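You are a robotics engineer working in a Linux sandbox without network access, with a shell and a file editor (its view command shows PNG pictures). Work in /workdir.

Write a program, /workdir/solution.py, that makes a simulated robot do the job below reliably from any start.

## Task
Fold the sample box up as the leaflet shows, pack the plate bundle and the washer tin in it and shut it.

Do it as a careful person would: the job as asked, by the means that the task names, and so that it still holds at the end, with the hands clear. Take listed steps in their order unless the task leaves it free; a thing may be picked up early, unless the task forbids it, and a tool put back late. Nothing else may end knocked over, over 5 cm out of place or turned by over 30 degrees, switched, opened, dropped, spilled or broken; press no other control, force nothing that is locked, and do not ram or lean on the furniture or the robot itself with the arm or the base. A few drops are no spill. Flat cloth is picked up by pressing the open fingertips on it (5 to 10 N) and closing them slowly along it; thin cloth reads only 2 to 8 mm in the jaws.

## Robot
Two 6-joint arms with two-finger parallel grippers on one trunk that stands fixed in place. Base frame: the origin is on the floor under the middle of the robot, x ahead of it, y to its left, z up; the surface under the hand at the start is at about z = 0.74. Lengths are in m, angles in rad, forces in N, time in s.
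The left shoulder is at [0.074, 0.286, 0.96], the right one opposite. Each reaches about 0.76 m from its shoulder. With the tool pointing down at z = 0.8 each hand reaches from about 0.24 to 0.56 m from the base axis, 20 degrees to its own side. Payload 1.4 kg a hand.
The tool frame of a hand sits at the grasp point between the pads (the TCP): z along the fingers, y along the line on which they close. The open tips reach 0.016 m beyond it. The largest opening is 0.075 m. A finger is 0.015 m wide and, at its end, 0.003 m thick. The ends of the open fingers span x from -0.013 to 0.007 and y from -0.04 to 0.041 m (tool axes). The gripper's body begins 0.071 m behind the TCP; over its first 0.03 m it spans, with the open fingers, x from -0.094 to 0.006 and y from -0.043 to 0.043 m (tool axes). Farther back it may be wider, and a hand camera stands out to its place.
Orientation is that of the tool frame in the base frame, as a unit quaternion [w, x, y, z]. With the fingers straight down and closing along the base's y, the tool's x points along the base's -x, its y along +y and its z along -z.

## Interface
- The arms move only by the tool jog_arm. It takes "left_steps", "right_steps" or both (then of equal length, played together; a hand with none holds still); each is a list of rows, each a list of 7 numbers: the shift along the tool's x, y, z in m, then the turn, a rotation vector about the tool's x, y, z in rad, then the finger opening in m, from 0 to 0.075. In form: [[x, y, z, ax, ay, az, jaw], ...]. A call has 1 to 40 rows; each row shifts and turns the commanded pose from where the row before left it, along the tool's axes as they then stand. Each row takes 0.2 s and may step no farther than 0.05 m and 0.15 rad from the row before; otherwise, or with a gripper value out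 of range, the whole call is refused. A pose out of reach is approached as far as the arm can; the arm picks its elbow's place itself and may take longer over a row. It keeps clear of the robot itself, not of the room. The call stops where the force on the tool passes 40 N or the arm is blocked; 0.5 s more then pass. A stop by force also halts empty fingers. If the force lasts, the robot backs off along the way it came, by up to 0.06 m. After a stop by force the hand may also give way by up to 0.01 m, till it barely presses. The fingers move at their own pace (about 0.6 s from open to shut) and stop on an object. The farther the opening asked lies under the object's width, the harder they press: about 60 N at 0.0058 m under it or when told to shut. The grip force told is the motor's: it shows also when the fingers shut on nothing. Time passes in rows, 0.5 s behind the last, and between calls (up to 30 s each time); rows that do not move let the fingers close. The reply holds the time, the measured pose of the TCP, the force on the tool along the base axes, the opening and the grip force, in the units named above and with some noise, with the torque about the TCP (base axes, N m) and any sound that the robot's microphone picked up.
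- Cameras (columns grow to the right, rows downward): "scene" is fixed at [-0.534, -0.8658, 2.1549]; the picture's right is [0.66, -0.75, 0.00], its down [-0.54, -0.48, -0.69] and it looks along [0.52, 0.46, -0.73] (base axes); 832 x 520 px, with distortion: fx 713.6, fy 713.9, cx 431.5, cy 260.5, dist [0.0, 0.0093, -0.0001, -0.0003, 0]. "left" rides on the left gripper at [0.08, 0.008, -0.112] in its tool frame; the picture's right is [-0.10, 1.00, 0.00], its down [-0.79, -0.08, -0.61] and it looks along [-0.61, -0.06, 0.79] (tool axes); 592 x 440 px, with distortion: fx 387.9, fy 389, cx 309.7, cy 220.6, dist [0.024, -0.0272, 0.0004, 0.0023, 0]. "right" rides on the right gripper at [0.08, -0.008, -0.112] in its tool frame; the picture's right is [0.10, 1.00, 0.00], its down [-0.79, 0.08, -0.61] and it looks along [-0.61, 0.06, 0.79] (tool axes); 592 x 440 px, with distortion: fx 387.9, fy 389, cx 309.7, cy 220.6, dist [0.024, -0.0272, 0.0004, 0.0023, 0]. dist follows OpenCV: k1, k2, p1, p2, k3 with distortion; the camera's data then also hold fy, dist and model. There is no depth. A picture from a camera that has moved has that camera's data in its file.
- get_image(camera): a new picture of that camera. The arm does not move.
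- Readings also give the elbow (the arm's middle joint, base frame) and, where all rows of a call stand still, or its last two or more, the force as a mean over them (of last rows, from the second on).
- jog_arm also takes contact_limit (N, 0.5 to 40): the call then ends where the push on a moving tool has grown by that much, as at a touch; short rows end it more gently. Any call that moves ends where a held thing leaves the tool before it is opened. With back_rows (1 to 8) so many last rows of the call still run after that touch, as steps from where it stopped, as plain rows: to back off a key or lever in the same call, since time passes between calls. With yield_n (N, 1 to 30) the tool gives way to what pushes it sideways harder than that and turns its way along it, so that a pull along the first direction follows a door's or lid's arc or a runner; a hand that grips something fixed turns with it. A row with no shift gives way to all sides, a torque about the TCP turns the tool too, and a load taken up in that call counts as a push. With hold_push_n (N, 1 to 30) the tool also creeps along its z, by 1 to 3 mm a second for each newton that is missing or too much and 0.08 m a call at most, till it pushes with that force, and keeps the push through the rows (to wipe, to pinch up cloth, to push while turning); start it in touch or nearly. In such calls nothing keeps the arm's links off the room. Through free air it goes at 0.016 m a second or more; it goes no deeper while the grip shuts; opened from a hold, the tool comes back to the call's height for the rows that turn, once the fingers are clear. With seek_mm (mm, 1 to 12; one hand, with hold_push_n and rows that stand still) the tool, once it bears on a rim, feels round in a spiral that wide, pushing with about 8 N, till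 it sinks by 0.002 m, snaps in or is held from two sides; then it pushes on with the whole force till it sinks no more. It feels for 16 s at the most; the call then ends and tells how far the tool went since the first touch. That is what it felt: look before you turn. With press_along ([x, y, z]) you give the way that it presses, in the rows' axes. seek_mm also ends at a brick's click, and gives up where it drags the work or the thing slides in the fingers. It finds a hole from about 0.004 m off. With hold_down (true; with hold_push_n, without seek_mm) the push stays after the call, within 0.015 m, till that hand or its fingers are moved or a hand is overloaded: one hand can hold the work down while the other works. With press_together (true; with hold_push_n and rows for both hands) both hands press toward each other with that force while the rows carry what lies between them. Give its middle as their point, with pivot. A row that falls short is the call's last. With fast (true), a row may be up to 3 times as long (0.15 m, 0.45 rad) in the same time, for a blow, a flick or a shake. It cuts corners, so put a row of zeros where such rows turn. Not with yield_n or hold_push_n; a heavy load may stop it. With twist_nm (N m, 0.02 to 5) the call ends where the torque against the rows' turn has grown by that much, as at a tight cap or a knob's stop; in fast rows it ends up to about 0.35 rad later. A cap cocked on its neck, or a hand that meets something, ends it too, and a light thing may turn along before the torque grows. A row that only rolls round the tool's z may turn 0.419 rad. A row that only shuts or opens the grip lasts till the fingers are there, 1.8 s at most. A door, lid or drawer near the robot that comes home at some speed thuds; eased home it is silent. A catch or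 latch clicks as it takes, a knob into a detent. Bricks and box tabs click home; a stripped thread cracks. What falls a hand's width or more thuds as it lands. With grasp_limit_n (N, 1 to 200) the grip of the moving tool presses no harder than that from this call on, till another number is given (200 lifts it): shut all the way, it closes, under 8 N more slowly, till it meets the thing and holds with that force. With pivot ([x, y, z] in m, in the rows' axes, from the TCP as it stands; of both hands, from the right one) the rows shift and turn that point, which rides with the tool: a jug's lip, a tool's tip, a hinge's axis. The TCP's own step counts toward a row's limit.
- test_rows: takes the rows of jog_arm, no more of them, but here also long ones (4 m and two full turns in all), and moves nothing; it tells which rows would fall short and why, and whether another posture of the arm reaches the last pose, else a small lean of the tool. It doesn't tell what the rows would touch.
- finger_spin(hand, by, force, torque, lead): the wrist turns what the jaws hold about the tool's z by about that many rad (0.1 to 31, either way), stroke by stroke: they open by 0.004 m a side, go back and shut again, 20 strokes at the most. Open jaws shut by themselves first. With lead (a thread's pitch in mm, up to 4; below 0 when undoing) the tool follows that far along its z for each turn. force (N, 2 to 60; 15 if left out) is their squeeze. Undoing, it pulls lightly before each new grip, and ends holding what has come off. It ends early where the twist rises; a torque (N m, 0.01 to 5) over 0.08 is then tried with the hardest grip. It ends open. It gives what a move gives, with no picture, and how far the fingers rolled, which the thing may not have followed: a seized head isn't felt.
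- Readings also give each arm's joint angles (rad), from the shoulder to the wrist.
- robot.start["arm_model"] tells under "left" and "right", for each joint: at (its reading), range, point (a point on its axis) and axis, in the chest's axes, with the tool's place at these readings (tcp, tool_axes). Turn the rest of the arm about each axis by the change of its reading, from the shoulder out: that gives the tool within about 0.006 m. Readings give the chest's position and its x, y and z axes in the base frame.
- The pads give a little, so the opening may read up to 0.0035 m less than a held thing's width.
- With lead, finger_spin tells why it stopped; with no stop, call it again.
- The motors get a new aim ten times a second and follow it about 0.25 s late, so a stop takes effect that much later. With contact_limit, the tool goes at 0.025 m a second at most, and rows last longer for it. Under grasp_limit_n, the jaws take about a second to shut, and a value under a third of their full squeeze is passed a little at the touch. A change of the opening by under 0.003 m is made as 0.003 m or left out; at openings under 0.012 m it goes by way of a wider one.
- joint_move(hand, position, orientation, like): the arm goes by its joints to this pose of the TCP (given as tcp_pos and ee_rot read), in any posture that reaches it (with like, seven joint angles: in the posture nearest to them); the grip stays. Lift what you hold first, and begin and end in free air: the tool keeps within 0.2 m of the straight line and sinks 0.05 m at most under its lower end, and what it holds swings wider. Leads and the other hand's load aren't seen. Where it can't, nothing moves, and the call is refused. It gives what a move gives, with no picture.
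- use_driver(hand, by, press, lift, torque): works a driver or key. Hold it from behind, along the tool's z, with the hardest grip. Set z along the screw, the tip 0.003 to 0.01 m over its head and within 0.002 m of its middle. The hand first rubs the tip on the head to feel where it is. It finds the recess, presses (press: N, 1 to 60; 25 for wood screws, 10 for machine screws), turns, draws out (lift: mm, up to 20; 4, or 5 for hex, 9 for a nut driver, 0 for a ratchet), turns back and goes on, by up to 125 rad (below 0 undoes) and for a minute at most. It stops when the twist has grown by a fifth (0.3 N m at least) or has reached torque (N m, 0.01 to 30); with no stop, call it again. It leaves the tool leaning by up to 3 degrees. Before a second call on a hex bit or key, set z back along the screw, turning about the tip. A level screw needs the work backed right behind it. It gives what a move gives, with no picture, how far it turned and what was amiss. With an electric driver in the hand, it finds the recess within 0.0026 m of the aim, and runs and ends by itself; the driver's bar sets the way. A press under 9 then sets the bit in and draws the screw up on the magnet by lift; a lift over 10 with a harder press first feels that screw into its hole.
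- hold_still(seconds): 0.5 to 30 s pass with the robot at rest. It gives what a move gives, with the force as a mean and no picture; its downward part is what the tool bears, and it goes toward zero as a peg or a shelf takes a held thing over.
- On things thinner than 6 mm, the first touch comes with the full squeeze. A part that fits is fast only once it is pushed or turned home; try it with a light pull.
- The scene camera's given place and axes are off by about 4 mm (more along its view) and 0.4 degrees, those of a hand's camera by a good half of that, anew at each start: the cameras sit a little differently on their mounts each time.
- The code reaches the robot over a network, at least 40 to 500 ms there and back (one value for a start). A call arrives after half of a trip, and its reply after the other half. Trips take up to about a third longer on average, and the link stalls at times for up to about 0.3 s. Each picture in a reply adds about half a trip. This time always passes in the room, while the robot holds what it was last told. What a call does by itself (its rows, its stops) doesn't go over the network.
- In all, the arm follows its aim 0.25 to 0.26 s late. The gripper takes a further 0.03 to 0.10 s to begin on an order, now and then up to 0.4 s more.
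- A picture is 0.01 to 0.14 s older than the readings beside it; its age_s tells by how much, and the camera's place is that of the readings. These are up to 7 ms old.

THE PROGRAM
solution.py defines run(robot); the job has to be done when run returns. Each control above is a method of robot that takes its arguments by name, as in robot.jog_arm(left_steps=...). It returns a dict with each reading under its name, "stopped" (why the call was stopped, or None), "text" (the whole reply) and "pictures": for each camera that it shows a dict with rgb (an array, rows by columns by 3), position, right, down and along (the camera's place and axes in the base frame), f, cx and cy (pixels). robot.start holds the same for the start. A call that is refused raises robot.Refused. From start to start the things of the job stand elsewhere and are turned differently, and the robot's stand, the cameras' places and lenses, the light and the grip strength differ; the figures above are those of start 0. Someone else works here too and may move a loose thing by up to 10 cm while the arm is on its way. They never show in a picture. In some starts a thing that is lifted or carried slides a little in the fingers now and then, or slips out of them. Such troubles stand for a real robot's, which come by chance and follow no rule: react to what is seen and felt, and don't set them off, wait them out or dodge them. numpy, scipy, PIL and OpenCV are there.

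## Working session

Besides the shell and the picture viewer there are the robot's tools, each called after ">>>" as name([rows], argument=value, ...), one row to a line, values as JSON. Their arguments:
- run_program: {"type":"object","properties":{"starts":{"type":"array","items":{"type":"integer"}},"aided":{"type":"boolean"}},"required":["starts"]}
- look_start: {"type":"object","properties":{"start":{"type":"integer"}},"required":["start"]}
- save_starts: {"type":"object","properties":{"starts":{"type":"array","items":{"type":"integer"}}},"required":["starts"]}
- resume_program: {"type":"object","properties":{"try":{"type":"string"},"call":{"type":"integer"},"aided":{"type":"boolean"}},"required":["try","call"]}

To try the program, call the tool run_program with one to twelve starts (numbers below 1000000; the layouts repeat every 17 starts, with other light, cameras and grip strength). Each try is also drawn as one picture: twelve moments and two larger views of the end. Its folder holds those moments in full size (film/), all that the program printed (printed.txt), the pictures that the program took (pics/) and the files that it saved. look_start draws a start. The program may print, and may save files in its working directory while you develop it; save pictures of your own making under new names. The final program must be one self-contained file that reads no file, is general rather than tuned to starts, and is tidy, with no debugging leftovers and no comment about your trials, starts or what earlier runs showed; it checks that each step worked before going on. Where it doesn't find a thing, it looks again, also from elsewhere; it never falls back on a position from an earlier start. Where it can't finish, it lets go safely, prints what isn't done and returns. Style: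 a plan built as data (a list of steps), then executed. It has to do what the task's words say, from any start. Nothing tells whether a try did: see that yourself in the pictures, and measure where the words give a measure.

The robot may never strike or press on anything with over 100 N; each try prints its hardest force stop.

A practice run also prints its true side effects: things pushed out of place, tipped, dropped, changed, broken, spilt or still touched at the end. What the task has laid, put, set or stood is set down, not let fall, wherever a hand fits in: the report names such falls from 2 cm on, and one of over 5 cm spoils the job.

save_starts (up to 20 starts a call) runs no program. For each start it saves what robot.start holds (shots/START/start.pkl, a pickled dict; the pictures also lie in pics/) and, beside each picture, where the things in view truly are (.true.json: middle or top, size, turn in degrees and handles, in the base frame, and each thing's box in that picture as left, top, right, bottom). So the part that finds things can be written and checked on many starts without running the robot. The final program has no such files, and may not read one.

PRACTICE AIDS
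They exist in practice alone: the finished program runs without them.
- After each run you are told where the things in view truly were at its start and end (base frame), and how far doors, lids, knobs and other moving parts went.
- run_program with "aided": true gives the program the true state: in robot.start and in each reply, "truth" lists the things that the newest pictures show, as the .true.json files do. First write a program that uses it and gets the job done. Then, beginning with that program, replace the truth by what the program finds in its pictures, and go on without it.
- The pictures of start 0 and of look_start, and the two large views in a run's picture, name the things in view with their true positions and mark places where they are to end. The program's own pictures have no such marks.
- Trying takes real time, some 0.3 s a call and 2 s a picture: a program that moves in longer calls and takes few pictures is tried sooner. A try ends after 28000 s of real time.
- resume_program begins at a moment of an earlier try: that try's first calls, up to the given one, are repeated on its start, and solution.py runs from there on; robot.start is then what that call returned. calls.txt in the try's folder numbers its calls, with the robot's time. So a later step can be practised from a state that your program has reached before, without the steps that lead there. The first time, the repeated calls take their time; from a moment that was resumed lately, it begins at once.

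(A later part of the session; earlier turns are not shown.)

```bash
cd /workdir; cat src/09_strokes.py
```

```text
# ---------------------------------------------------------------- strokes
# A crease holds about 0.2 N m and springs back to six tenths of how far it was bent, so each is overfolded and held.
# No finger gets under a flat panel, so each is first cracked: held down while the rest of the blank is tipped up.

LEANS = np.arange(-0.7, 0.75, 0.1)
SLOW = 0.0035
HEEL = np.array([-0.094, 0, -0.071])
WALL = 0.0096


def on_panel(shape, name, along, out, depth=0.0):
    """A point of a panel, given from its crease's middle: along +x or +y, outward, and toward the inner face."""
    panel = PANELS[name]
    return apply(panel_poses(shape)[name], panel.hinge + along * np.abs(crease_axis(name)) + out * panel.out + depth * Z)


def panel_ways(shape, name):
    """The way toward a panel's far edge, and the way it moves when folded on."""
    R = panel_poses(shape)[name][:3, :3]
    return R @ PANELS[name].out, R @ Z


def stances(closing, leans=LEANS, swivels=(0,), cants=(0,)):
    """Tool orientations that close along a level way: leaning in the fingers' plane, swivelled about the
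    upright and canted sideways, each either way round, with how far they are from upright."""
    way, lean, swivel, cant = grid((1, -1), leans, swivels, cants).T[..., None]
    found = rot(swivel * Z) @ frame(-Z + 0 * way, np.cross(Z, closing) * way) @ rot(lean * Y) @ rot(cant * X)
    return found, (0.5 * lean ** 2 + 2 * cant ** 2 + 8 * swivel ** 2 * (np.ptp(swivels) < 1))[:, 0]


def edge_stances(out):
    found, costs = stances(out, swivels=(-0.1, 0, 0.1))
    return found, costs + 30 * np.maximum(0, found[:, 2, 0] - 0.35)


def any_stances():
    return stances(X, swivels=np.arange(0, 3.1, 0.26))


def above(key, height):
    return key._replace(point=key.point + height * Z, force=NONE, step=0.02, then=0)


def landing(key, height=0.07):
    """Keys that set the fingers down gently at a key."""
    return [above(key, height), above(key, 0.01), key._replace(force=NONE, step=SLOW, then=0), key]


def holding(point, panel, shape, force=22, jaw=0.05):
    """Presses a panel on the table with the open fingers, while the box takes this shape."""
    keys = landing(Key(np.r_[point[:2], CARD], jaw, -force * Z))
    return Stroke(keys[:-1] + [keys[-1]._replace(shape=shape)], *any_stances(), (panel,), [keys[2], keys[0]])


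def pinching(shape, wall, along, force):
    """Pinches a wall, sets it upright and presses the box down by it."""
    upright, thick, wide = {**shape, wall: 90}, *((WALL, 0.04) if wall == 'front wall' else (CARD, 0.06))
    key = Key(on_panel(upright, wall, along, width(wall) - 0.022, (thick - CARD) / 2), wide)
    shut = key._replace(jaw=thick - 0.002, shape=upright)
    keys = [above(key, 0.065), key, key._replace(jaw=0.03), key._replace(jaw=0.018), shut, shut, shut._replace(force=-force * Z)]
    return Stroke(keys, *stances(PANELS[wall].out), FRONT if wall == 'front wall' else (wall,), [shut, key._replace(jaw=0.04), above(key._replace(jaw=0.04), 0.065)])


def prying(shape, name, edge, along, end):
    """Cracks a crease of the flat blank: tips the blank up by a finger pressed against the opposite edge. The finger
    is first pressed on the table and then eased, so that it slides against the edge without leaving the table."""
    axis, out, length = crease_axis(edge), PANELS[edge].out, width(edge)

    def bent(angle):
        return {**shape, name: angle, edge: 0, 'held': name}

    def key(angle, reach, force, step, then=0):
        point = on_panel(bent(angle), edge, along, reach, -CARD / 2)
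        return Key(point, 0.045, force, out, (0.6 * np.radians(angle) - 0.15) * axis, bent(angle), step, then)

    def lifting(share, lift, step, then=0):
        outward, onward = panel_ways(bent(share * end), edge)
        return key(share * end, length, -6 * outward + lift * onward, step, then)

    keys = landing(key(0, length + 0.008, -5 * Z, 0.02, FEEL)) + [key(0, length + 0.008, -9 * Z, 0.02)]
    keys += [key(0, length, -down * Z - 6 * out, 0.003) for down in (9, 8, 7, 6, 5, 4, 3, 2, 1)]
    keys += [lifting(0.08, 0.5, 0.003), lifting(0.35, 2, 0.007), lifting(0.7, 2, 0.007), lifting(1, 2, 0.007, 7),
             lifting(0.7, 0.6, 0.012), lifting(0.4, 0, 0.012), key(0.35 * end, length + 0.015, NONE, 0.012)]
    return (Stroke(keys + [above(keys[-1], 0.05)], *edge_stances(out), (edge, 'base')),
            holding(on_panel(bent(0), name, along, 0.021), name, bent(end), jaw=0.03))


def hoisting(shape, name, handle, along, spot, end):
    """Cracks a crease: tips the box up by a side that stands."""
    def bent(angle):
        return {**shape, name: angle, 'held': name}

    def grip(angle, depth=0.024):
        return on_panel(bent(angle), handle, along, width(handle) - depth)

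    def key(share, jaw, pull=0.0, depth=0.024, step=0.008, then=0):
        angle = share * end
        way = (grip(angle + 1) - grip(angle)) / np.radians(1)
        turn = panel_poses(bent(angle))[handle][:3, :3] @ rot(-np.pi / 2 * crease_axis(handle))
        return Key(grip(angle, depth), jaw, pull * (0.25 * way / (way @ way) + 0.4 * Z), NONE, rotvec(turn), bent(angle), step, then)

    keys = [key(0, 0.04, depth=-0.04, step=0.02), key(0, 0.04, step=0.02), key(0, 0.001), key(0, 0.001),
            key(0.35, 0.001, 1), key(0.7, 0.001, 1), key(1, 0.001, 0.7, then=7), key(0.65, 0.001, 0.3), key(0.3, 0.001),
            key(0.3, 0.04), key(0.3, 0.04), key(0.3, 0.04, depth=-0.04, step=0.02)]
    found, costs = stances(PANELS[handle].out)
    return (Stroke(keys, found, costs + max(38 - end, 0) / 2 + max(42 - end, 0) / 8, (handle,)),
            holding(on_panel(bent(0), name, *spot), name, bent(end), 20, 0.03))


def sweep_keys(bent, name, along, angles, lever, lean, jaws, finger):
    """A finger catches a cracked panel's edge and leads it through these angles. The edge of a narrow wing would jam
    if it had to slide along the finger early on."""
    axis, out, keys = crease_axis(name), PANELS[name].out, []
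    caught = np.clip(lever * np.sin(np.radians(angles[0])) - 0.002, 0.006, 0.018)
    depths, first_torque = (([1.1, 1.7], [caught, 0.02]), 0.19) if 'wing' in name else (([0.4, 1], [0.008, 0.0135]), 0.125)
    for angle in angles:
        outward, onward = panel_ways(bent(angle), name)
        rise = np.arctan2(outward[2], outward @ out) % (2 * np.pi)
        tilt = np.interp(rise, [1.6, 2.2], [lean, 0])
        way = -outward if rise + tilt > np.pi / 2 else rot(-tilt * axis) @ -Z
        point = on_panel(bent(angle), name, along, width(name), -CARD / 2) + np.interp(rise, *depths) * way
        push = np.interp(rise, [0.55, 1.1], [max(0.2 / lever, 3.6), 0])
        torque = np.interp(angle, [0, 160], [first_torque, 0.267]) * np.interp(angle / angles[0], [1, 1.7], [0.3, 1])
        key = Key(np.maximum(point, [-1, -1, 0]), np.interp(angle, *jaws), torque / lever * onward - push * outward, finger * out, -tilt * axis, bent(angle), 0.007)
        if not keys and angle < 40:
            keys = landing(key._replace(point=point * [1, 1, 0] + 0.012 * out, force=-2 * Z, step=0.02, then=FEEL))
            key = key._replace(point=point * [1, 1, 0] + 0.001 * Z, force=-push * out, step=0.005)
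        elif not keys:
            beside = key._replace(point=point + 0.012 * out)
            keys = [above(beside, 0.06), above(beside, 0)]
        keys.append(key)
    return keys


def sweeping(shape, name, along, end, press):
    """Folds a cracked panel over, presses on it and lets it come back. A wing is first bent a little further, to get a
    better hold under it."""
    def sweep(start, end, count):
        return sweep_keys(lambda angle: {**shape, name: angle}, name, along, np.r_[start, np.linspace(start + 10, end, count)],
                          width(name), 0.2, ([70, 125], [0.045, 0.02]), 1)

    keys = sweep(max(shape[name], 5), end, 11)
    if 'wing' in name and shape[name] < 16:
        first, again = sweep(max(shape[name], 5), 54, 4), sweep(20, end, 11)
        keys = first + [first[-3]._replace(force=NONE), again[1]._replace(step=0.007), again[2]] + again[4:]
    last = keys[-1]._replace(then=8)
    back = [key._replace(force=NONE) for key in keys[-1:-4:-1]]
    keys += [last._replace(force=-press * (Z + 0.25 * PANELS[name].out)) if press else last] + back + [above(back[-1], 0.06)]
    return Stroke(keys, *edge_stances(PANELS[name].out), (name, PANELS[name].parent))


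def tucking(shape, ear, span, locked, end=150):
    """Turns an ear of a standing side inward with the narrow edge of the shut fingers, low down; over this span of
    its angles the hand turns with it. If the finger ends trail the hand, a side that is not locked bends over instead."""
    side = PANELS[ear].parent
    upward, along = np.sign(crease_axis(ear) @ PANELS[side].out), -0.017 * PANELS[side].out[0]

    def key(angle, force=0.0, depth=-0.0055, then=0):
        bent = {**shape, ear: angle}
        point = np.minimum(on_panel(bent, ear, along, 0.043, depth), [1, 1, 0.016])
        turn = np.radians(np.clip(angle, *span) - 90) * upward * Z
        return Key(point, 0.0, force * panel_ways(bent, ear)[1] * [1, 1, 0], NONE, turn, bent, 0.01, then)

    start = min(shape[ear], 90)
    first, last = key(start, depth=-0.028), key(0.58 * end, depth=-0.014)
    keys = [above(first, 0.06), first] + [key(angle, 3 if angle < 45 else 1.2) for angle in np.linspace(start + 10, end, 9)[:-1]]
    keys += [key(end, 1.2, then=2), last, above(last, 0.06)]
    found, costs = stances(X, np.arange(-2, 3) * 0.15, np.arange(-2, 3) * 0.2, (-0.15, 0, 0.15, 0.3, -0.3))
    fingers = (rot(first.tilt) @ found)[:, :, 2]
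    trailing = [fingers @ PANELS[side].out, fingers @ PANELS[ear].out]
    costs = costs + sum(3 * np.maximum(0, 0.003 * span[0] + trail) for trail in trailing) + 1 - np.ptp(span) / 102
    if not locked:
        costs += 80 * np.maximum(0, trailing[0] - 0.27 + 0.0044 * span[0]) + 120 * np.maximum(0, trailing[1] - 0.065)
    ahead = found[:, :, 0] @ PANELS[ear].out < 0
    return Stroke(keys, found[ahead], costs[ahead], (ear, side))


ROLL_PAUSE = -7


def rolling(shape, way):
    """Lifts the front wall by the inner wall's edge and rolls that over and down, till both lie between the fingers.
    A wall that has been rolled before and has sprung back is caught between the fingers from above."""
    def bent(angle):
        bend = max(angle - 90, 0) / 2
        return {**shape, 'front wall': angle - 2 * bend, 'wall top': bend, 'inner wall': bend}

    def key(point, jaw, force, state):
        return Key(np.r_[0.042 * way, point], jaw, np.array(force, float), Y, NONE, state, 0.007)

    def over(state, force, away=0.0):
        return key(on_panel(state, 'inner wall', 0, 0.037, -CARD / 2 - away)[1:], 0.055, force, state)

    def astride(angle, push, away=0.0):
        state = {**shape, 'front wall': angle}
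        return key(on_panel(state, 'front wall', 0, 0.044, -CARD / 2)[1:] + [0.045 - away, 0], 0.045, push * (Y - Z), state)

    start = sum(shape[name] for name in FRONT)
    if start < 70:
        keys = sweep_keys(bent, 'inner wall', 0.042 * way, np.r_[max(start, 6), np.linspace(start + 10, 90, 6)], 0.117, 0.45, ([25, 80], [0, 0.055]), -1)
    elif start < 120:
        keys = [above(over(shape, NONE, 0.015), 0.06), over(shape, NONE, 0.015), over(shape, (0, 1.5, -1))]
    else:
        first = astride(shape['front wall'], 1, 0.012)
        keys = [above(first, 0.08), first] + [astride(angle, 3.5) for angle in np.linspace(shape['front wall'], 90, 4)]
    keys += [over(bent(angle), force) for angle, force in ((120, (0, 3, -1.7)), (140, (0, 2.4, -3)), (160, (0, 1.5, -4.2))) if start < min(angle - 20, 120)]
    keys += [key(point, jaw, force, bent(angle)) for angle, point, jaw, force in (
        (180, (-0.039, min(0.058, keys[-1].point[2])), 0.055, (0, 0, -5.5)), (200, (-0.041, 0.042), 0.05, (0, -1, -6)),
        (230, (-0.044, 0.025), 0.044, (0, -2, -6)), (240, (-0.052, 0.018), 0.036, (0, -1, -3)), (245, (-0.061, 0.014), 0.03, NONE))]
    free = key((-0.063, 0.02), 0.03, NONE, bent(270))
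    found, costs = stances(Y, (-0.35, 0.35), (-0.08, 0, 0.08))
    used = (found[:, 2, 0] > 0) & (found[:, 0, 0] * way > 0)
    return Stroke(keys + [free, above(free, 0.07)], found[used], costs[used], FRONT + ('near front ear', 'far front ear'))


def latching(shape):
    """Presses the inner wall's two tabs home."""
    keys = []
    for x in (0.035, -0.035):
        key = Key(np.array([x, -0.0775, 0.059]), 0.0, -25 * Z, shape=shape)
        keys += [above(key, 0.035), key._replace(force=-3 * Z, step=0.005), key._replace(then=0.5), key._replace(force=NONE), above(key, 0.035)]
    return Stroke(keys, *stances(Y), FRONT)


def tipped(shape, angle, draw=0.0):
    """The shape with the tray tipped over its back edge, and drawn toward its front."""
    return {**shape, 'held': 'base', 'back wall': max(shape['back wall'], angle), 'moved': pose(p=-draw * Y) @ bending('back wall', -angle)}


def tilting(shape, along, start, top, draw):
    """Turns the tray over its back edge by a side, up to an angle and down onto its base. Once the lid lies on the
    table, that folds the back wall. To spare the wrist, the box is drawn toward its front for that."""
    def key(angle, drawn=0.0, jaw=0.001, depth=0.027, step=0.006):
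        bent = tipped(shape, angle, drawn)
        return Key(on_panel(bent, 'near side', along, width('near side') - depth), jaw, NONE, NONE, np.radians(top / 2 - angle) * X, bent, step)

    def pressing(angle, onward):
        return key(angle, draw)._replace(force=np.interp(angle, [0, 45, 90], [1, 2, 5]) * (onward * Y - Z))

    keys = [key(start, 0, 0.04, -0.04, 0.02), key(start, 0, 0.04, step=0.02), key(start), key(start), key(start, draw)]
    if top > start:
        keys += [pressing(angle, 0.3) for angle in np.linspace(start, top, 6)[1:-1]] + [pressing(top, 0.3)._replace(then=6)]
    keys += [pressing(angle, 0) for angle in np.linspace(top, 0, 5)[1:]] + [key(0), key(0, 0, 0.04), key(0, 0, 0.04), key(0, 0, 0.04, -0.04, 0.02)]
    return Stroke(keys, *stances(X, LEANS / 1.4), ('near side',))


def rocking(shape, spot, laid):
    """Presses the raised lid onto the table, which rocks the box over its back edge; it then takes the shape laid."""
    hold = holding(np.array(spot), 'lid', laid, jaw=0.035)
    arc = [Key(apply(panel_poses(bent)['lid'], np.r_[spot, CARD + 0.006]), 0.035, shape=bent, step=0.005)
           for bent in (tipped(shape, share * shape['back wall']) for share in (0, 0.35, 0.7))]
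    arc.insert(0, above(arc[0], 0.05)._replace(shape=shape))
    return hold._replace(keys=arc + [key._replace(shape=laid) for key in hold.keys[2:]], leave=hold.leave[:1] + arc[::-1])


def lid_at(shape, angle):
    """The shape with the lid turned this far from the table: the back wall goes first."""
    lid = max(shape['lid'], angle - 90)
    return {**shape, 'back wall': angle - lid, 'lid': lid}


def lid_key(shape, angle, push=None):
    """The shut fingers lead the lid near its front edge."""
    bent = lid_at(shape, angle)
    outward, onward = panel_ways(bent, 'lid')
    tilt = np.interp(angle, [90, 130], [0.3, 0])
    way = -outward if np.radians(angle) + tilt > np.pi / 2 else rot(-tilt * X) @ -Z
    point = on_panel(bent, 'lid', 0.025, width('lid') + CARD / 2, -CARD / 2) + np.interp(angle, [120, 150], [0.022, 0.035]) * way
    push = np.interp(angle, [80, 100, 150], [0.8, 1.6, 1.2]) if push is None else push
    return Key(point + 0.003 * Y * (angle < 150), 0.0, push * onward - np.interp(angle, [30, 70], [1.5, 0]) * outward, NONE, -tilt * X, bent, 0.012)


def shutting(shape):
    """One hand leads the lid down while the other pushes the flap in behind the front wall."""
    def flap_key(angle, flap, push, away=0.0):
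        bent = {**lid_at(shape, angle), 'flap': flap}
        return Key(on_panel(bent, 'flap', -0.02, 0.031, -0.0035 - away), 0.0, push * panel_ways(bent, 'flap')[1], NONE, NONE, bent, 0.008)

    loose = max(shape['flap'], 58)
    steps = [(135, loose, 0, 0.045), (150, loose, 0, 0.025), (150, loose, 0, 0.003), (152, 85, 2), (154, 106, 4), (159, 106, 4), (164, 106, 4), (167, 106, 4)]
    start = min(shape['back wall'] + shape['lid'], 122)
    lid = [lid_key(shape, angle) for angle in np.linspace(start, 124, 2 + int((124 - start) / 11))]
    behind = lid[0]._replace(point=lid[0].point + 0.02 * Y)
    lid, flap = [above(behind, 0.08), above(behind, 0)] + lid, [flap_key(*step) for step in steps]
    flap = [flap[0]._replace(shape=key.shape, step=0.02) for key in lid] + flap
    lid += [lid_key(shape, step[0]) for step in steps] + [lid_key(shape, *step) for step in ((169, 2), (175, 2.5), (180, 3), (180, 5), (180, 0))]
    lid.append(above(lid[-1], 0.06))
    away = [flap[-1]._replace(point=flap[-1].point + shift, force=NONE) for shift in ([0, -0.02, 0.012], [0, -0.04, 0.03])]
    flap += [away[min(i, 1)]._replace(shape={**key.shape, 'flap': 90}) for i, key in enumerate(lid[len(flap):])]
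    slopes, swings, rolls = grid((0.7, 0.8, 0.9), np.arange(-2, 3) * 0.25, np.arange(12) * np.pi / 6).T[..., None]
    pokes = frame(np.sin(slopes) * (rot(swings * Z) @ Y) - np.cos(slopes) * Z, Z) @ rot(rolls * Z)
    return (Stroke([key._replace(shape=other.shape) for key, other in zip(lid, flap)], *stances(Y, swivels=(-0.2, 0, 0.2)), ('lid', 'flap')),
            Stroke(flap, pokes, ((slopes - 0.8) ** 2 + 0.5 * swings ** 2)[:, 0], ('base',)))


def drag_keys(start, end, force):
    """Fingers that press down at one key take what is under them along to another, by their friction."""
    way = unit(end.point - start.point)
    start, end = start._replace(force=-force * Z), end._replace(point=end.point + 0.003 * way, force=-force * Z, step=0.008)
    pull = force * (0.55 * way - Z)
    return landing(start) + [start._replace(force=pull), end._replace(force=pull), end, above(end, 0.004), above(end, 0.07)]


def dragging(shape, move, spot):
    """Slides the box by a flat panel; move is its new pose in its own frame."""
    start = Key(np.r_[spot, CARD], 0.05)
    end = start._replace(point=apply(move, start.point), tilt=rotvec(move[:3, :3]), shape={**shape, 'moved': move})
    return Stroke(drag_keys(start, end, 9), *any_stances(), ('base', 'lid'))


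def nudging(name, start, goal):
    """Slides an item by its top."""
    return Stroke(drag_keys(*(Key(np.r_[place[:2], 0.016], 0.0) for place in (start, goal)), 6), *any_stances(), (name,))


def towing(shape, move):
    """Slides the tray by its front wall."""
    grip = pinching(shape, 'front wall', 0, 0)
    moved = [key._replace(point=apply(move, key.point), tilt=rotvec(move[:3, :3]), shape={**shape, 'moved': move}, step=0.008) for key in grip.leave]
    pull = moved[0]._replace(force=1.3 * unit(moved[0].point - grip.keys[-1].point))
    return grip._replace(keys=grip.keys + [pull] + moved, leave=())


def carrying(name, start, goal, turn, height):
    """Picks an item up at one place (x, y, yaw) and sets it down, turned by so much, at another."""
    item = ITEMS[name]
    pick = Key(np.r_[start[:2], 0.003], 0.075, NONE, NONE, -turn * Z, None, 0.006)
    put = Key(np.r_[goal[:2], height + 0.0035], 0.0, item.weight * Z, NONE, NONE, None, 0.004)
    loose = put._replace(jaw=item.across + 0.012, force=NONE)
    keys = [above(pick, 0.08), above(pick, 0.02), pick, above(pick, 0.08)._replace(jaw=0.0, force=put.force, step=0.012),
            above(put, 0.11)._replace(force=put.force), above(put, 0.012)._replace(force=put.force, step=0.012), put, loose, above(loose, 0.1)]
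    return Stroke(keys, *stances(rot(goal[2] * Z) @ Y), (name,))
```

```bash
cd /workdir; cat src/10_job.py
```

```text
# ---------------------------------------------------------------- the work

ROOM_INSIDE = np.array([[-0.07, -0.062], [0.07, 0.076]])
BERTHS = np.array([(1, 0), (-1, 0), (0, 1), (0, -1), (1, 1), (-1, 1), (1, -1), (-1, -1)])


def wrapped(angle, period=2 * np.pi):
    return (angle + period / 2) % period - period / 2


def protrusion(name, place):
    """How far an item at a place in the box's frame stands out of the room that the shut box leaves."""
    points = item_outline(name, on_table(place))[:, :2]
    return max((ROOM_INSIDE[0] - points).max(), (points - ROOM_INSIDE[1]).max())


class Job:
    """Does the steps of a plan, and checks each in the pictures."""

    def __init__(self, robot):
        self.belief, self.room = Belief(robot.start), Room()
        self.rig = Rig(robot, self.belief)
        self.planner = Planner(self.rig, self.room)
        self.eyes = Eyes(self.rig, self.planner)
        self.station = self.zone = self.doubts = self.way_back = None
        self.attempt = 0

    # ---- strokes

    def pairs(self, roles, strokes):
        """Options for Planner.best_of: the hand at the box's 'front' or 'lid' end does each (stroke, the other hand's)."""
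        front = 'left' if self.belief.sense > 0 else 'right'
        hands = [front if role == 'front' else OTHER[front] for role in roles]
        return [dict(zip((hand, OTHER[hand]), pair)) for hand in hands for pair in strokes]

    def follow(self, stances, ways):
        """Leads the hands through {hand: keys} in step, staying where the first hand's keys say so."""
        (first, keys), rise = next(iter(ways.items())), 0.0
        stops = [number for number, key in enumerate(keys[:-1], 1) if key.then] + [len(keys)]
        for start, stop in zip([0] + stops, stops):
            self.rig.move({h: [shifted(self.planner.aim(stances[h], key), rise * Z) for key in way[start:stop]] for h, way in ways.items()})
            if keys[stop - 1].then == FEEL:
                rise = np.clip(self.rig.miss(first)[2], -0.004, 0.004)
            elif keys[stop - 1].then:
                self.rig.wait(keys[stop - 1].then)

    def take_places(self, strokes, stances):
        aims = {h: self.planner.aim(stances[h], stroke.keys[0]) for h, stroke in strokes.items()}
        self.planner.travel({**aims, **{h: PARK[h] for h in SIDE if h not in aims}})

    def choose(self, options):
        """The strokes and stances of the best option, after sliding the box to where one is easy if none is."""
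        cost, strokes, stances = self.planner.best_of(options, self.belief.box())
        cost += self.crowding(self.belief.x[:3])
        place = self.better_place(options, cost) if cost > EASY / (1 + self.attempt) else None
        if place is not None:
            self.slide(place)
            cost, strokes, stances = self.planner.best_of(options, self.belief.box())
        if strokes is None:
            raise Failure('the hands find no room for it')
        return strokes, stances

    def prepare(self, strokes, stances):
        self.take_places(strokes, stances)
        for hand in strokes:
            self.eyes.glance(hand)

    def perform(self, strokes, stances):
        """One hand may hold the box first and let go last."""
        holds = {h: stroke for h, stroke in strokes.items() if stroke.leave}
        for hand, hold in holds.items():
            self.follow(stances, {hand: hold.keys})
        self.follow(stances, {h: stroke.keys for h, stroke in strokes.items() if h not in holds})
        for hand, hold in holds.items():
            self.follow(stances, {hand: hold.leave})

    def fold(self, options, expected):
        """Does the best of the options, after which some creases should have about these angles."""
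        chosen = self.choose(options)
        self.prepare(*chosen)
        self.doubts = list(expected)
        self.perform(*chosen)
        self.belief.assume(expected, 0.15)

    # ---- where the box lies

    def outlines(self, places):
        """The box's outline at these places, as balls."""
        return as_balls(apply(self.belief.box(places), box_outline(self.belief.shape)[EDGE_CUT][::2]), 0.002)

    def crowding(self, places):
        outlines = self.outlines(places)
        return HARD * ramp(np.minimum(self.room.gap(outlines), trunk_gap(outlines)), 0.011, 0.002)

    def survey(self):
        """Finds everything, and chooses the station, the place where both hands get at all sides of the box, and the zone
        to be kept free. The more cramped the station is, the wider that is, as the box will have to be shifted about."""
        self.eyes.survey()
        now, sense = self.belief.x[:3], self.belief.sense
        ideal = np.array([np.clip(self.room.edge + 0.125, 0.405, 0.43), 0.09 * sense, now[2] - wrapped(now[2], np.pi)])
        changes = grid(np.arange(-0.12, 0.031, 0.005), np.arange(-0.05, 0.051, 0.01), np.arange(-2, 3) * 0.08)
        places = ideal + changes
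        outlines = self.outlines(places)
        cost = changes ** 2 @ [2500, 1500, 60] + strain(self.room.gap(outlines), 0.03) + self.crowding(places)
        cost += 1.5 * ramp(self.room.item_gap(outlines), 0.05, 0.04) + 5 * self.room.on_brink(places[:, 0] - 0.151, 0.006)
        if cost.min() >= IMPOSSIBLE:
            raise Failure('the table seems to have no room for the blank')
        self.station = places[cost.argmin()]
        way = [self.room.from_blank(self.belief.box(place)) for place in np.linspace(now, self.station, 9)]
        self.zone = np.minimum(np.min(way, 0) - 0.012, way[-1] - max(0.038, 0.03 + ideal[0] - self.station[0]))

    def better_place(self, options, cost):
        """A place about the station where one of the options is easier than this; None if there is none."""
        changes = grid(np.arange(-2, 6) * 0.0125, np.arange(-2, 3) * 0.04, np.arange(-3, 4) * 0.1)
        places = self.station + changes[np.argsort(changes ** 2 @ [2500, 400, 40])]
        loose = self.room.item_gap(self.outlines(places), [name for name in ITEMS if self.unpacked(name) < 0.02])
        places = places[(self.crowding(places) == 0) & (loose > 0.01)]
        best = min(0.7 * cost, IMPOSSIBLE), None
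        for count, place in enumerate([*places[:16], *self.planner.dice.permutation(places[16:])[:90]]):
            best = min(best, (self.planner.best_of(options, self.belief.box(place))[0], place), key=lambda b: b[0])
            if (best[1] is not None and best[0] < EASY * (0.5 + count / 100)) or (count > 50 and cost < IMPOSSIBLE):
                break
        return best[1]

    def distance_to(self, place):
        """How far the box's ends are from where they would be at a place."""
        ends = np.array([[0, -0.1, 0], [0, 0.22, 0]])
        return np.linalg.norm(apply(self.belief.box(place), ends) - apply(self.belief.box(), ends), axis=1).max()

    def next_place(self, place):
        """The end of the next piece of the way to a place; it keeps nearer to the robot if something is in the way."""
        now = self.belief.x[:3]
        goals = now + (place - now) / np.ceil(self.distance_to(place) / 0.085) - np.arange(5)[:, None] * 0.008 * X
        gaps = self.room.gap(self.outlines(now + np.linspace(0, 1, 6)[:, None, None] * (goals - now)))
        return goals[(gaps[1:].min(0) > min(0.001, gaps[0, 0] - 0.002)).argmax()]

    def ways_to_slide(self, move):
        """The tray is towed if it stands on its base; else both hands drag the card that lies flat."""
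        shape, on_base = self.belief.shape, self.belief.lies_on == 'base'
        if self.belief.fixed and on_base:
            return self.pairs(('front', 'lid'), [(towing(shape, move),)])
        spots = grid((-0.05, 0.01) if on_base else (0.138, 0.16), (0.22, 0.17) if on_base else (0.265, 0.24), (0, -0.055, 0.055))
        return self.pairs(('front',), [[dragging(shape, move, (x, y)) for y in ys] for *ys, x in spots])

    def slide(self, place):
        """Slides the box to a place, a piece at a time, as far as the hands can."""
        for near_enough in np.linspace(0.008, 0.016, 6):
            if self.distance_to(place) < near_enough:
                return
            goal, box = self.next_place(place), self.belief.box()
            _, strokes, stances = self.planner.best_of(self.ways_to_slide(inv(box) @ self.belief.box(goal)), box)
            if strokes is None:
                return
            self.prepare(strokes, stances)
            self.doubts = []
            self.perform(strokes, stances)
            self.belief.place(goal, 0.006, 0.025)
            self.take_stock()

    def bring_to_station(self):
        self.slide(self.station)

    # ---- folding

    def holds(self, spots, shape, force=22):
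        return [holding(spot, list(PANELS)[panel_at(np.array(spot))], shape, force) for spot in spots]

    def sides(self):
        """The two sides, the one that stands higher first."""
        return sorted(SIDES, key=self.belief.shape.get, reverse=True)

    def crack_first_side(self):
        """That is the far one, unless the hands have much more room for the near one."""
        def options(name, edge):
            return self.pairs(('front', 'lid'), [prying(self.belief.shape, name, edge, along, 46 + 3 * self.attempt) for along in (0, -0.03)])

        far, near = (self.planner.best_of(options(*order), self.belief.box())[0] for order in (SIDES, SIDES[::-1]))
        name, edge = SIDES[::-1] if far > EASY and near <= far else SIDES
        self.fold(options(name, edge), {name: 14})

    def crack_second_side(self):
        handle, name = self.sides()
        self.hoist(name, [(handle, along, (spot, 0.021)) for along, spot in ((-0.03, 0.03), (-0.03, 0), (0.03, -0.03))], 46)

    def hoist(self, name, grips, end):
        strokes = [hoisting(self.belief.shape, name, *grip, angle) for angle in np.arange(end + 3 * self.attempt, 33, -4) for grip in grips]
        self.fold(self.pairs(('front', 'lid'), strokes), {name: 16})

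    def stand_up(self, rank):
        shape, side, end = self.belief.shape, self.sides()[rank], 140 + 3 * self.attempt
        press = 20 if side == 'far side' else 12
        holds = self.holds(((0.02, 0.06), (-0.02, 0.06), (0, 0.11)), {**shape, side: end})
        self.fold(self.pairs(('front',), [(sweeping(shape, side, -0.03, end, press), hold) for hold in holds]),
                  {side: 82, **{ear: shape[ear] for ear in carried_by([side])[1:]}})

    def tuck(self, ear, holders):
        shape, side, options = self.belief.shape, PANELS[ear].parent, []
        for span in ((13, 115), (35, 115), (13, 85), (60, 115), (13, 62), (90, 115)):
            for role, spot in holders.items():
                options += self.pairs((role,), [(tucking(shape, ear, span, side in self.belief.fixed), *self.holds([spot], shape, 12))])
        self.fold(options, {side: shape[side] - 4, ear: 85})

    def roll(self):
        """Rolls the front wall over the ears, while the other hand sets first one side upright and then the other."""
        shape = self.belief.shape
        strokes, stances = self.choose(self.pairs(('front',), [(rolling(shape, way), pinching(shape, 'far side', 0.045, 10)) for way in (1, -1)]))
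        self.prepare(strokes, stances)
        (hand, stroke), (other, hold) = strokes.items()
        self.doubts, pause = ['wall top', 'far side', 'near side'], stroke.keys[ROLL_PAUSE - 1]
        self.follow(stances, {other: hold.keys})
        self.follow(stances, {hand: stroke.keys[:ROLL_PAUSE]})
        if self.rig.miss(hand) @ unit(self.rig.aim[hand].force) > 0.008:
            raise Failure('the wall has slipped off the finger')
        self.belief.assume({name: pause.shape[name] for name in FRONT})
        rest = Stroke(stroke.keys[ROLL_PAUSE - 1:], stances[hand][None], np.zeros(1), tuple(PANELS))
        holds = [pinching(self.belief.shape, 'near side', along, 12) for along in (0.045, 0.06)]
        _, second, second_stances = self.planner.best_of([{hand: rest, other: hold} for hold in holds], self.belief.box())
        if second:
            self.follow(stances, {other: hold.leave})
            hold, stances = second[other], second_stances
            self.planner.travel({other: self.planner.aim(stances[other], hold.keys[0])})
            self.follow(stances, {other: hold.keys})
        self.follow(stances, {hand: stroke.keys[ROLL_PAUSE:-2]})
        self.squeeze_wall(hand, self.planner.aim(stances[hand], stroke.keys[-2]))
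        self.follow(stances, {hand: stroke.keys[-2:]})
        self.follow(stances, {other: hold.leave})
        if self.rig.clicks:
            self.doubts = []
            self.belief.fix(dict.fromkeys(TRAY, 90))

    def squeeze_wall(self, hand, astride):
        """Squeezes the inner wall in. The fingers then hold it lightly, while the heel of the hand presses its tabs home."""
        rig = self.rig
        if rig.grip(hand, 0.0, 8, grasp_limit_n=200) < WALL + 0.004:
            rig.grip(hand, 0.0, 6, grasp_limit_n=9)
            press = shifted(astride, (TABLE + 0.056 - apply(astride.pose, HEEL)[2]) * Z)._replace(jaw=0.0, force=-25 * Z, at=HEEL, step=0.005)
            rig.move({hand: [press] * 3})
        rig.grip(hand, 0.02, 5, grasp_limit_n=200)

    def latch(self):
        self.fold(self.pairs(('front',), [(latching(self.belief.shape),)]), {name: 90 for name in FRONT})

    def tilt(self, tops):
        """Tips the tray up to the first of these angles that the hands can do, and sets it down on its base."""
        shape = self.belief.shape
        start = shape['back wall'] * (self.belief.lies_on == 'back wall')
        strokes = [tilting(shape, along, start, max(top, start), draw) for top in tops for draw in (0, 0.05, 0.08) for along in (0.05, 0.03)]
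        strokes = [(stroke._replace(costs=stroke.costs + number // 6 * 3),) for number, stroke in enumerate(strokes)]
        chosen = self.choose(self.pairs(('front', 'lid'), strokes))
        self.prepare(*chosen)
        self.doubts, self.belief.rests = [], EITHER_WAY
        self.perform(*chosen)
        self.belief.assume({'back wall': max(shape['back wall'], 0.45 * tops[0])}, 0.15)

    def fold_in(self, name, along, end, press, spots):
        """Folds a panel of the lid, while the other hand presses the lid onto the table."""
        belief, end = self.belief, end + 3 * self.attempt
        laid = {**belief.shape, 'held': 'back wall', 'lid': 0}
        holds = [rocking(belief.shape, spot, {**laid, name: end}) for spot in spots]
        strokes, stances = self.choose(self.pairs(('lid',), [(sweeping(laid, name, along, end, press), hold) for hold in holds]))
        (hand, stroke), (other, hold) = strokes.items()
        self.prepare({other: hold}, stances)
        self.doubts, belief.rests = [name], ['back wall']
        try:
            self.follow(stances, {other: hold.keys})
            belief.loosen(0.002, 0.015, 0.03)
            self.planner.travel({hand: self.planner.aim(stances[hand], stroke.keys[0])})
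            self.eyes.glance(hand)
            self.follow(stances, {hand: stroke.keys})
            belief.assume({name: 0.6 * end}, 0.15)
            self.planner.travel({hand: PARK[hand]})
            self.follow(stances, {other: hold.leave})
        finally:
            belief.rests = EITHER_WAY

    def shut(self):
        """The packed items go with the box from here on. The shut lid has to hide them."""
        self.room.items.clear()
        self.fold(self.pairs(('lid',), [shutting(self.belief.shape)]), {'back wall': 89, 'lid': 92})
        sights = self.eyes.watch(['lid'], np.zeros(len(PANELS)))
        if any(spot_item(name, sights) is not None for name in ITEMS):
            self.rig.wait(25)
            self.belief.assume({'back wall': 35, 'lid': 15}, 0.15)
            raise Failure('the lid has sprung open')
        self.belief.assume({'flap': 87}, 0.03)

    # ---- the things to pack

    def beside_box(self, place):
        """A place on the table in the box's frame."""
        T = inv(self.belief.box()) @ on_table(place)
        return np.array([T[0, 3], T[1, 3], np.arctan2(T[1, 0], T[0, 0])])

    def gripping(self, hand, name):
        return abs(self.rig.opening(hand) - ITEMS[name].across + 0.001) < 0.006

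    def best_carry(self, name, start, goals, height):
        strokes = [(carrying(name, start, goal, turn, height),) for goal in goals
                   for turn in sorted((0, 0.8, -0.8, 1.6, -1.6) if is_round(name) else wrapped(goal[2] - start[2] + np.array([0, np.pi])), key=abs)]
        return self.planner.best_of(self.pairs(('lid', 'front'), strokes), self.belief.box())

    def nudge(self, name):
        """Drags an item that lies outside the tray a little toward a free spot."""
        now = self.beside_box(self.room.items[name])
        goals = [now + 0.06 * unit((spot - now) * [1, 1, 0]) for spot in self.free_spots(name, (0,))]
        _, strokes, stances = self.planner.best_of(self.pairs(('lid', 'front'), [(nudging(name, now, goal),) for goal in goals]), self.belief.box())
        if strokes and self.unpacked(name) > 0.08:
            self.take_places(strokes, stances)
            self.perform(strokes, stances)

    def pick_up(self, name, goals, height):
        """Takes an item in such a way that it can be set down at one of the goals; gives the stances and the keys left."""
        self.eyes.find_item(name)
        self.room.free_about_items()
        start = self.beside_box(self.room.items[name])
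        _, strokes, stances = self.best_carry(name, start, goals, height)
        if strokes is None:
            self.nudge(name)
            raise Failure('no hand could grip the %s where it lay' % name)
        self.take_places(strokes, stances)
        (hand, stroke), = strokes.items()
        seen = self.eyes.spot(name, [self.eyes.sight(hand)], self.room.items[name])
        change = self.beside_box(self.room.items[name]) - start
        turn = 0.0 if is_round(name) else wrapped(change[2], np.pi)
        if not seen or np.linalg.norm(change[:2]) > 0.025 or abs(turn) > 0.3:
            raise Failure('the %s is not where it was' % name)
        keys = [key._replace(point=key.point + change * [1, 1, 0], tilt=key.tilt + turn * Z) for key in stroke.keys[:4]]
        self.follow(stances, {hand: keys[:3]})
        self.rig.grip(hand, 0.0, 8, grasp_limit_n=60)
        if not self.gripping(hand, name):
            raise Failure('the fingers missed the ' + name)
        self.rig.carrying, self.way_back = hand, (name, [self.planner.aim(stances[hand], key) for key in keys])
        del self.room.items[name]
        self.follow(stances, {hand: keys[3:]})
        return stances, stroke.keys[4:]

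    def carry(self, name, goals, height):
        stances, keys = self.pick_up(name, goals, height)
        hand = self.rig.carrying
        self.planner.travel({hand: self.planner.aim(stances[hand], keys[0])})
        if height:
            self.eyes.glance(hand)
        if not self.gripping(hand, name):
            raise Failure('the %s has slipped out' % name)
        self.follow(stances, {hand: keys[:3]})
        self.rig.carrying = None
        self.rig.grip(hand, keys[3].jaw, 5, grasp_limit_n=200)
        self.follow(stances, {hand: keys[3:]})
        self.room.items[name] = np.r_[apply(self.belief.box(), keys[3].point)[:2], 0]
        self.eyes.find_item(name)

    def in_the_way(self, name):
        if name not in self.room.items:
            return 1
        return -self.room.lookup(self.zone, *item_outline(name, on_table(self.room.items[name]))[:, :2].T).min()

    def free_spots(self, name, turns):
        """Some places near an item, out of the blank's way, where it could lie turned by so much."""
        room, (x, y) = self.room, Room.POINTS[:, :2].T
        size, now = np.hypot(ITEMS[name].length, ITEMS[name].across) / 2, room.items[name]
        reach = np.min([np.linalg.norm((Room.POINTS - shoulder(hand))[:, :2], axis=1) for hand in SIDE], 0)
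        free = (np.minimum(self.zone, room.from_blank(self.belief.box())).ravel() > size + 0.012) & (np.abs(reach - 0.38) < 0.14)
        balls = as_balls(Room.POINTS, size)[:, None]
        free &= (x > room.edge + size + 0.02) & (room.gap(balls) > 0.025) & (room.item_gap(balls, (name,)) > 0.03)
        order = np.argsort(np.hypot(x - now[0], y - now[1]) + 1.5 * np.maximum(0.37 - x, 0))
        return [self.beside_box(np.r_[spot, now[2] + turn]) for spot in Room.POINTS[order[free[order]], :2][:320:40] for turn in turns]

    def clear_away(self, name):
        if name in self.room.items:
            self.carry(name, self.free_spots(name, (0, 0.8, -0.8)), 0.0)
        else:
            self.eyes.find_item(name)

    def unpacked(self, name):
        return protrusion(name, self.beside_box(self.room.items[name])) if name in self.room.items else 1

    def berths(self, name):
        """The places for an item in the tray, beside the middle and clear of the other one."""
        def clear(berth):
            outline = item_outline(name, self.belief.box() @ pose(rot(berth[2] * Z), berth * [1, 1, 0]))
            return protrusion(name, berth) < -0.003 and self.room.item_gap(as_balls(outline), (name,)) > 0.005

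        return list(filter(clear, np.c_[0.033 * BERTHS + [0, 0.005], np.arctan2(*BERTHS.T[::-1]) + (0 if is_round(name) else np.pi / 2)]))

    def pack(self, name):
        """Sets an item down in the tray; if no hand can do that in one grip, lays it ready for that."""
        def effort(start, goals, height):
            return self.best_carry(name, start, goals, height)[0]

        self.doubts, berths = [], self.berths(name)
        start = self.beside_box(self.room.items[name]) if name in self.room.items else None
        if start is None or effort(start, berths, CARD) < EASY:
            return self.carry(name, berths, CARD)
        spots = [spot for spot in self.free_spots(name, (0, 0.8, -0.8, 1.6)) if effort(start, [spot], 0.0) < EASY]
        if not spots:
            return self.carry(name, berths, CARD)
        self.carry(name, [min(spots, key=lambda spot: effort(spot, berths, CARD))], 0.0)

    # ---- carrying a plan out

    def take_stock(self):
        """Looks at the box if it was touched since the last look."""
        if self.doubts is not None and self.station is not None:
            self.eyes.look(self.doubts)
        self.doubts = None

    def put_back(self):
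        """Sets a carried item down where it was taken."""
        hand, (name, aims) = self.rig.carrying, self.way_back
        if self.gripping(hand, name):
            with suppress(Failure):
                self.planner.travel({hand: aims[3]})
                self.rig.move({hand: [aims[2]._replace(jaw=0.0, force=aims[3].force)]})
            with suppress(Failure):
                down = apply(self.rig.aim[hand].pose, END)[2] - TABLE
                self.rig.move({hand: [shifted(self.rig.aim[hand]._replace(force=NONE, step=0.005), -down * Z)]})
        self.rig.carrying = None

    def withdraw(self):
        """Lets go, and draws the fingers back along their length."""
        rig = self.rig
        rig.settle()
        if rig.carrying:
            self.put_back()
        for hand in SIDE:
            with suppress(Failure):
                if rig.reading[hand + '_finger_force'] > 3:
                    rig.grip(hand, min(rig.opening(hand) + 0.025, 0.075), grasp_limit_n=200)
                for _ in range(4):
                    aim = rig.aim[hand]
                    if apply(aim.pose, END)[2] < TABLE + 0.08 or self.planner.work_gap(self.planner.resting(hand), self.belief.box()) < 0.025:
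                        rig.move({hand: [shifted(aim._replace(step=0.012), 0.03 * unit(0.5 * Z - aim.pose[:3, 2]))]})
        self.doubts = self.doubts or []

    def achieve(self, step, plan):
        """Tries a step till the pictures show it done; the longer that takes, the more of its slack is granted."""
        for attempt in range(step.tries + 1):
            try:
                self.take_stock()
                if step.shortfall(self) <= step.slack * ramp(attempt, 1, 3):
                    return True
                if attempt < step.tries:
                    for need in plan:
                        if need.title in step.needs and need.shortfall(self) > need.slack:
                            self.achieve(need, plan)
                    self.attempt = self.planner.whim = min(attempt, 2)
                    step.action(self, *step.arguments)
            except Failure as failure:
                print('%s: %s' % (step.title, failure))
                self.withdraw()
        return False


# ---------------------------------------------------------------- the plan

Step = namedtuple('Step', 'title action arguments shortfall slack needs tries can_wait', defaults=(0, (), 5, False))
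Step.__doc__ = """What a Job is to do; by how much it is not yet done, and how much of that will do if need be;
the earlier steps that have to hold still; and whether a later step can make up for it."""


def short_of(degrees, *creases):
    return lambda job: degrees - sum(job.belief.shape[name] for name in creases)


def side_short_of(degrees, rank):
    return lambda job: degrees - job.belief.shape[job.sides()[rank]]


def make_plan():
    plan = [Step('find the blank', Job.survey, (), lambda job: job.station is None, tries=2)]
    plan += [Step('move the %s aside' % name, Job.clear_away, (name,), lambda job, name=name: job.in_the_way(name), 0.02, tries=8) for name in ITEMS]
    plan += [Step('slide the blank into reach', Job.bring_to_station, (), lambda job: job.distance_to(job.station) - 0.01, 0.02)]

    for rank, (which, crack) in enumerate((('first', Job.crack_first_side), ('second', Job.crack_second_side))):
        plan += [Step('crack the %s side' % which, crack, (), side_short_of(9, rank), 3, ('stand the first side up',)[:rank], tries=8),
                 Step('stand the %s side up' % which, Job.stand_up, (rank,), side_short_of(72, rank), 8, ('crack the %s side' % which,))]

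    back_ears, front_ears = ('far back ear', 'near back ear'), ('far front ear', 'near front ear')
    plan += [Step('turn the %s in' % ear, Job.tuck, (ear, {'front': (0, 0.26), 'lid': (0, -0.11)}), short_of(68, ear), 10,
                  ('stand the second side up',), tries=3, can_wait=True) for ear in back_ears]
    plan += [Step('turn the %s in' % ear, Job.tuck, (ear, {'front': (0, 0.11)}), short_of(68, ear), 10,
                  ('stand the second side up',)) for ear in front_ears]

    by_a_side = [(side, 0.045, (0, 0.032)) for side in SIDES[::-1]]
    plan += [Step('crack the front wall', Job.hoist, ('front wall', by_a_side, 42), short_of(8, *FRONT), 3),
             Step('roll the front wall over', Job.roll, (), short_of(250, *FRONT), 0,
                  ('turn the far front ear in', 'turn the near front ear in', 'crack the front wall')),
             Step('press its tabs home', Job.latch, (), lambda job: 2 - job.rig.clicks, 0, ('roll the front wall over',))]
    plan += [Step('see that the %s is in' % ear, Job.tuck, (ear, {'front': (0, 0.26), 'lid': (0, -0.02)}), short_of(58, ear)) for ear in back_ears]

    by_the_sides = [(side, 0.035, (0, 0.021)) for side in SIDES[::-1]]
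    for wing, side in (('far wing', 'near side'), ('near wing', 'far side')):
        plan += [Step('crack the ' + wing, Job.hoist, (wing, [(side, 0.035, (y, 0.021)) for y in (-0.02, 0.01)], 46), short_of(8, wing), 3)]
    plan += [Step('crack the flap', Job.hoist, ('flap', by_the_sides, 41), short_of(8, 'flap'), 3),
             Step('fold the back wall up', Job.tilt, ((91, 85, 79),), short_of(28, 'back wall'), 5)]

    def wing_steps(title):
        return [Step(title % wing, Job.fold_in, (wing, 0.01 + 0.01 * s, 155, 11, ((0, 0.138), (0.02 * s, 0.145), (0.02 * s, 0.17))),
                     short_of(91, wing), 3, ('crack the ' + wing,)) for wing, s in (('far wing', 1), ('near wing', -1))]

    plan += wing_steps('fold the %s in')
    plan += [Step('fold the flap in', Job.fold_in, ('flap', -0.035, 102, 0, ((0, 0.16), (0, 0.14))), short_of(52, 'flap'), 10, ('crack the flap',))]
    plan += wing_steps('see that the %s is in')
    plan += [Step('set the tray down', Job.tilt, ((0,),), lambda job: job.belief.lies_on != 'base')]

    plan += [Step('pack the ' + name, Job.pack, (name,), lambda job, name=name: job.unpacked(name), 0.016, tries=10) for name in ITEMS]
    return plan + [Step('shut the lid', Job.shut, (), short_of(176, 'back wall', 'lid'), 2)]


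def execute(job, plan):
    """Does the steps in turn; gives those that are not done."""
    for number, step in enumerate(plan):
        if not job.achieve(step, plan) and not step.can_wait:
            return plan[number:]
    return []


def run(robot):
    job = Job(robot)
    left_undone = execute(job, make_plan())
    with suppress(Failure):
        job.planner.travel(PARK)
    print('Not done: ' + '; '.join(step.title for step in left_undone) if left_undone else 'The box is folded, packed and shut.')
```

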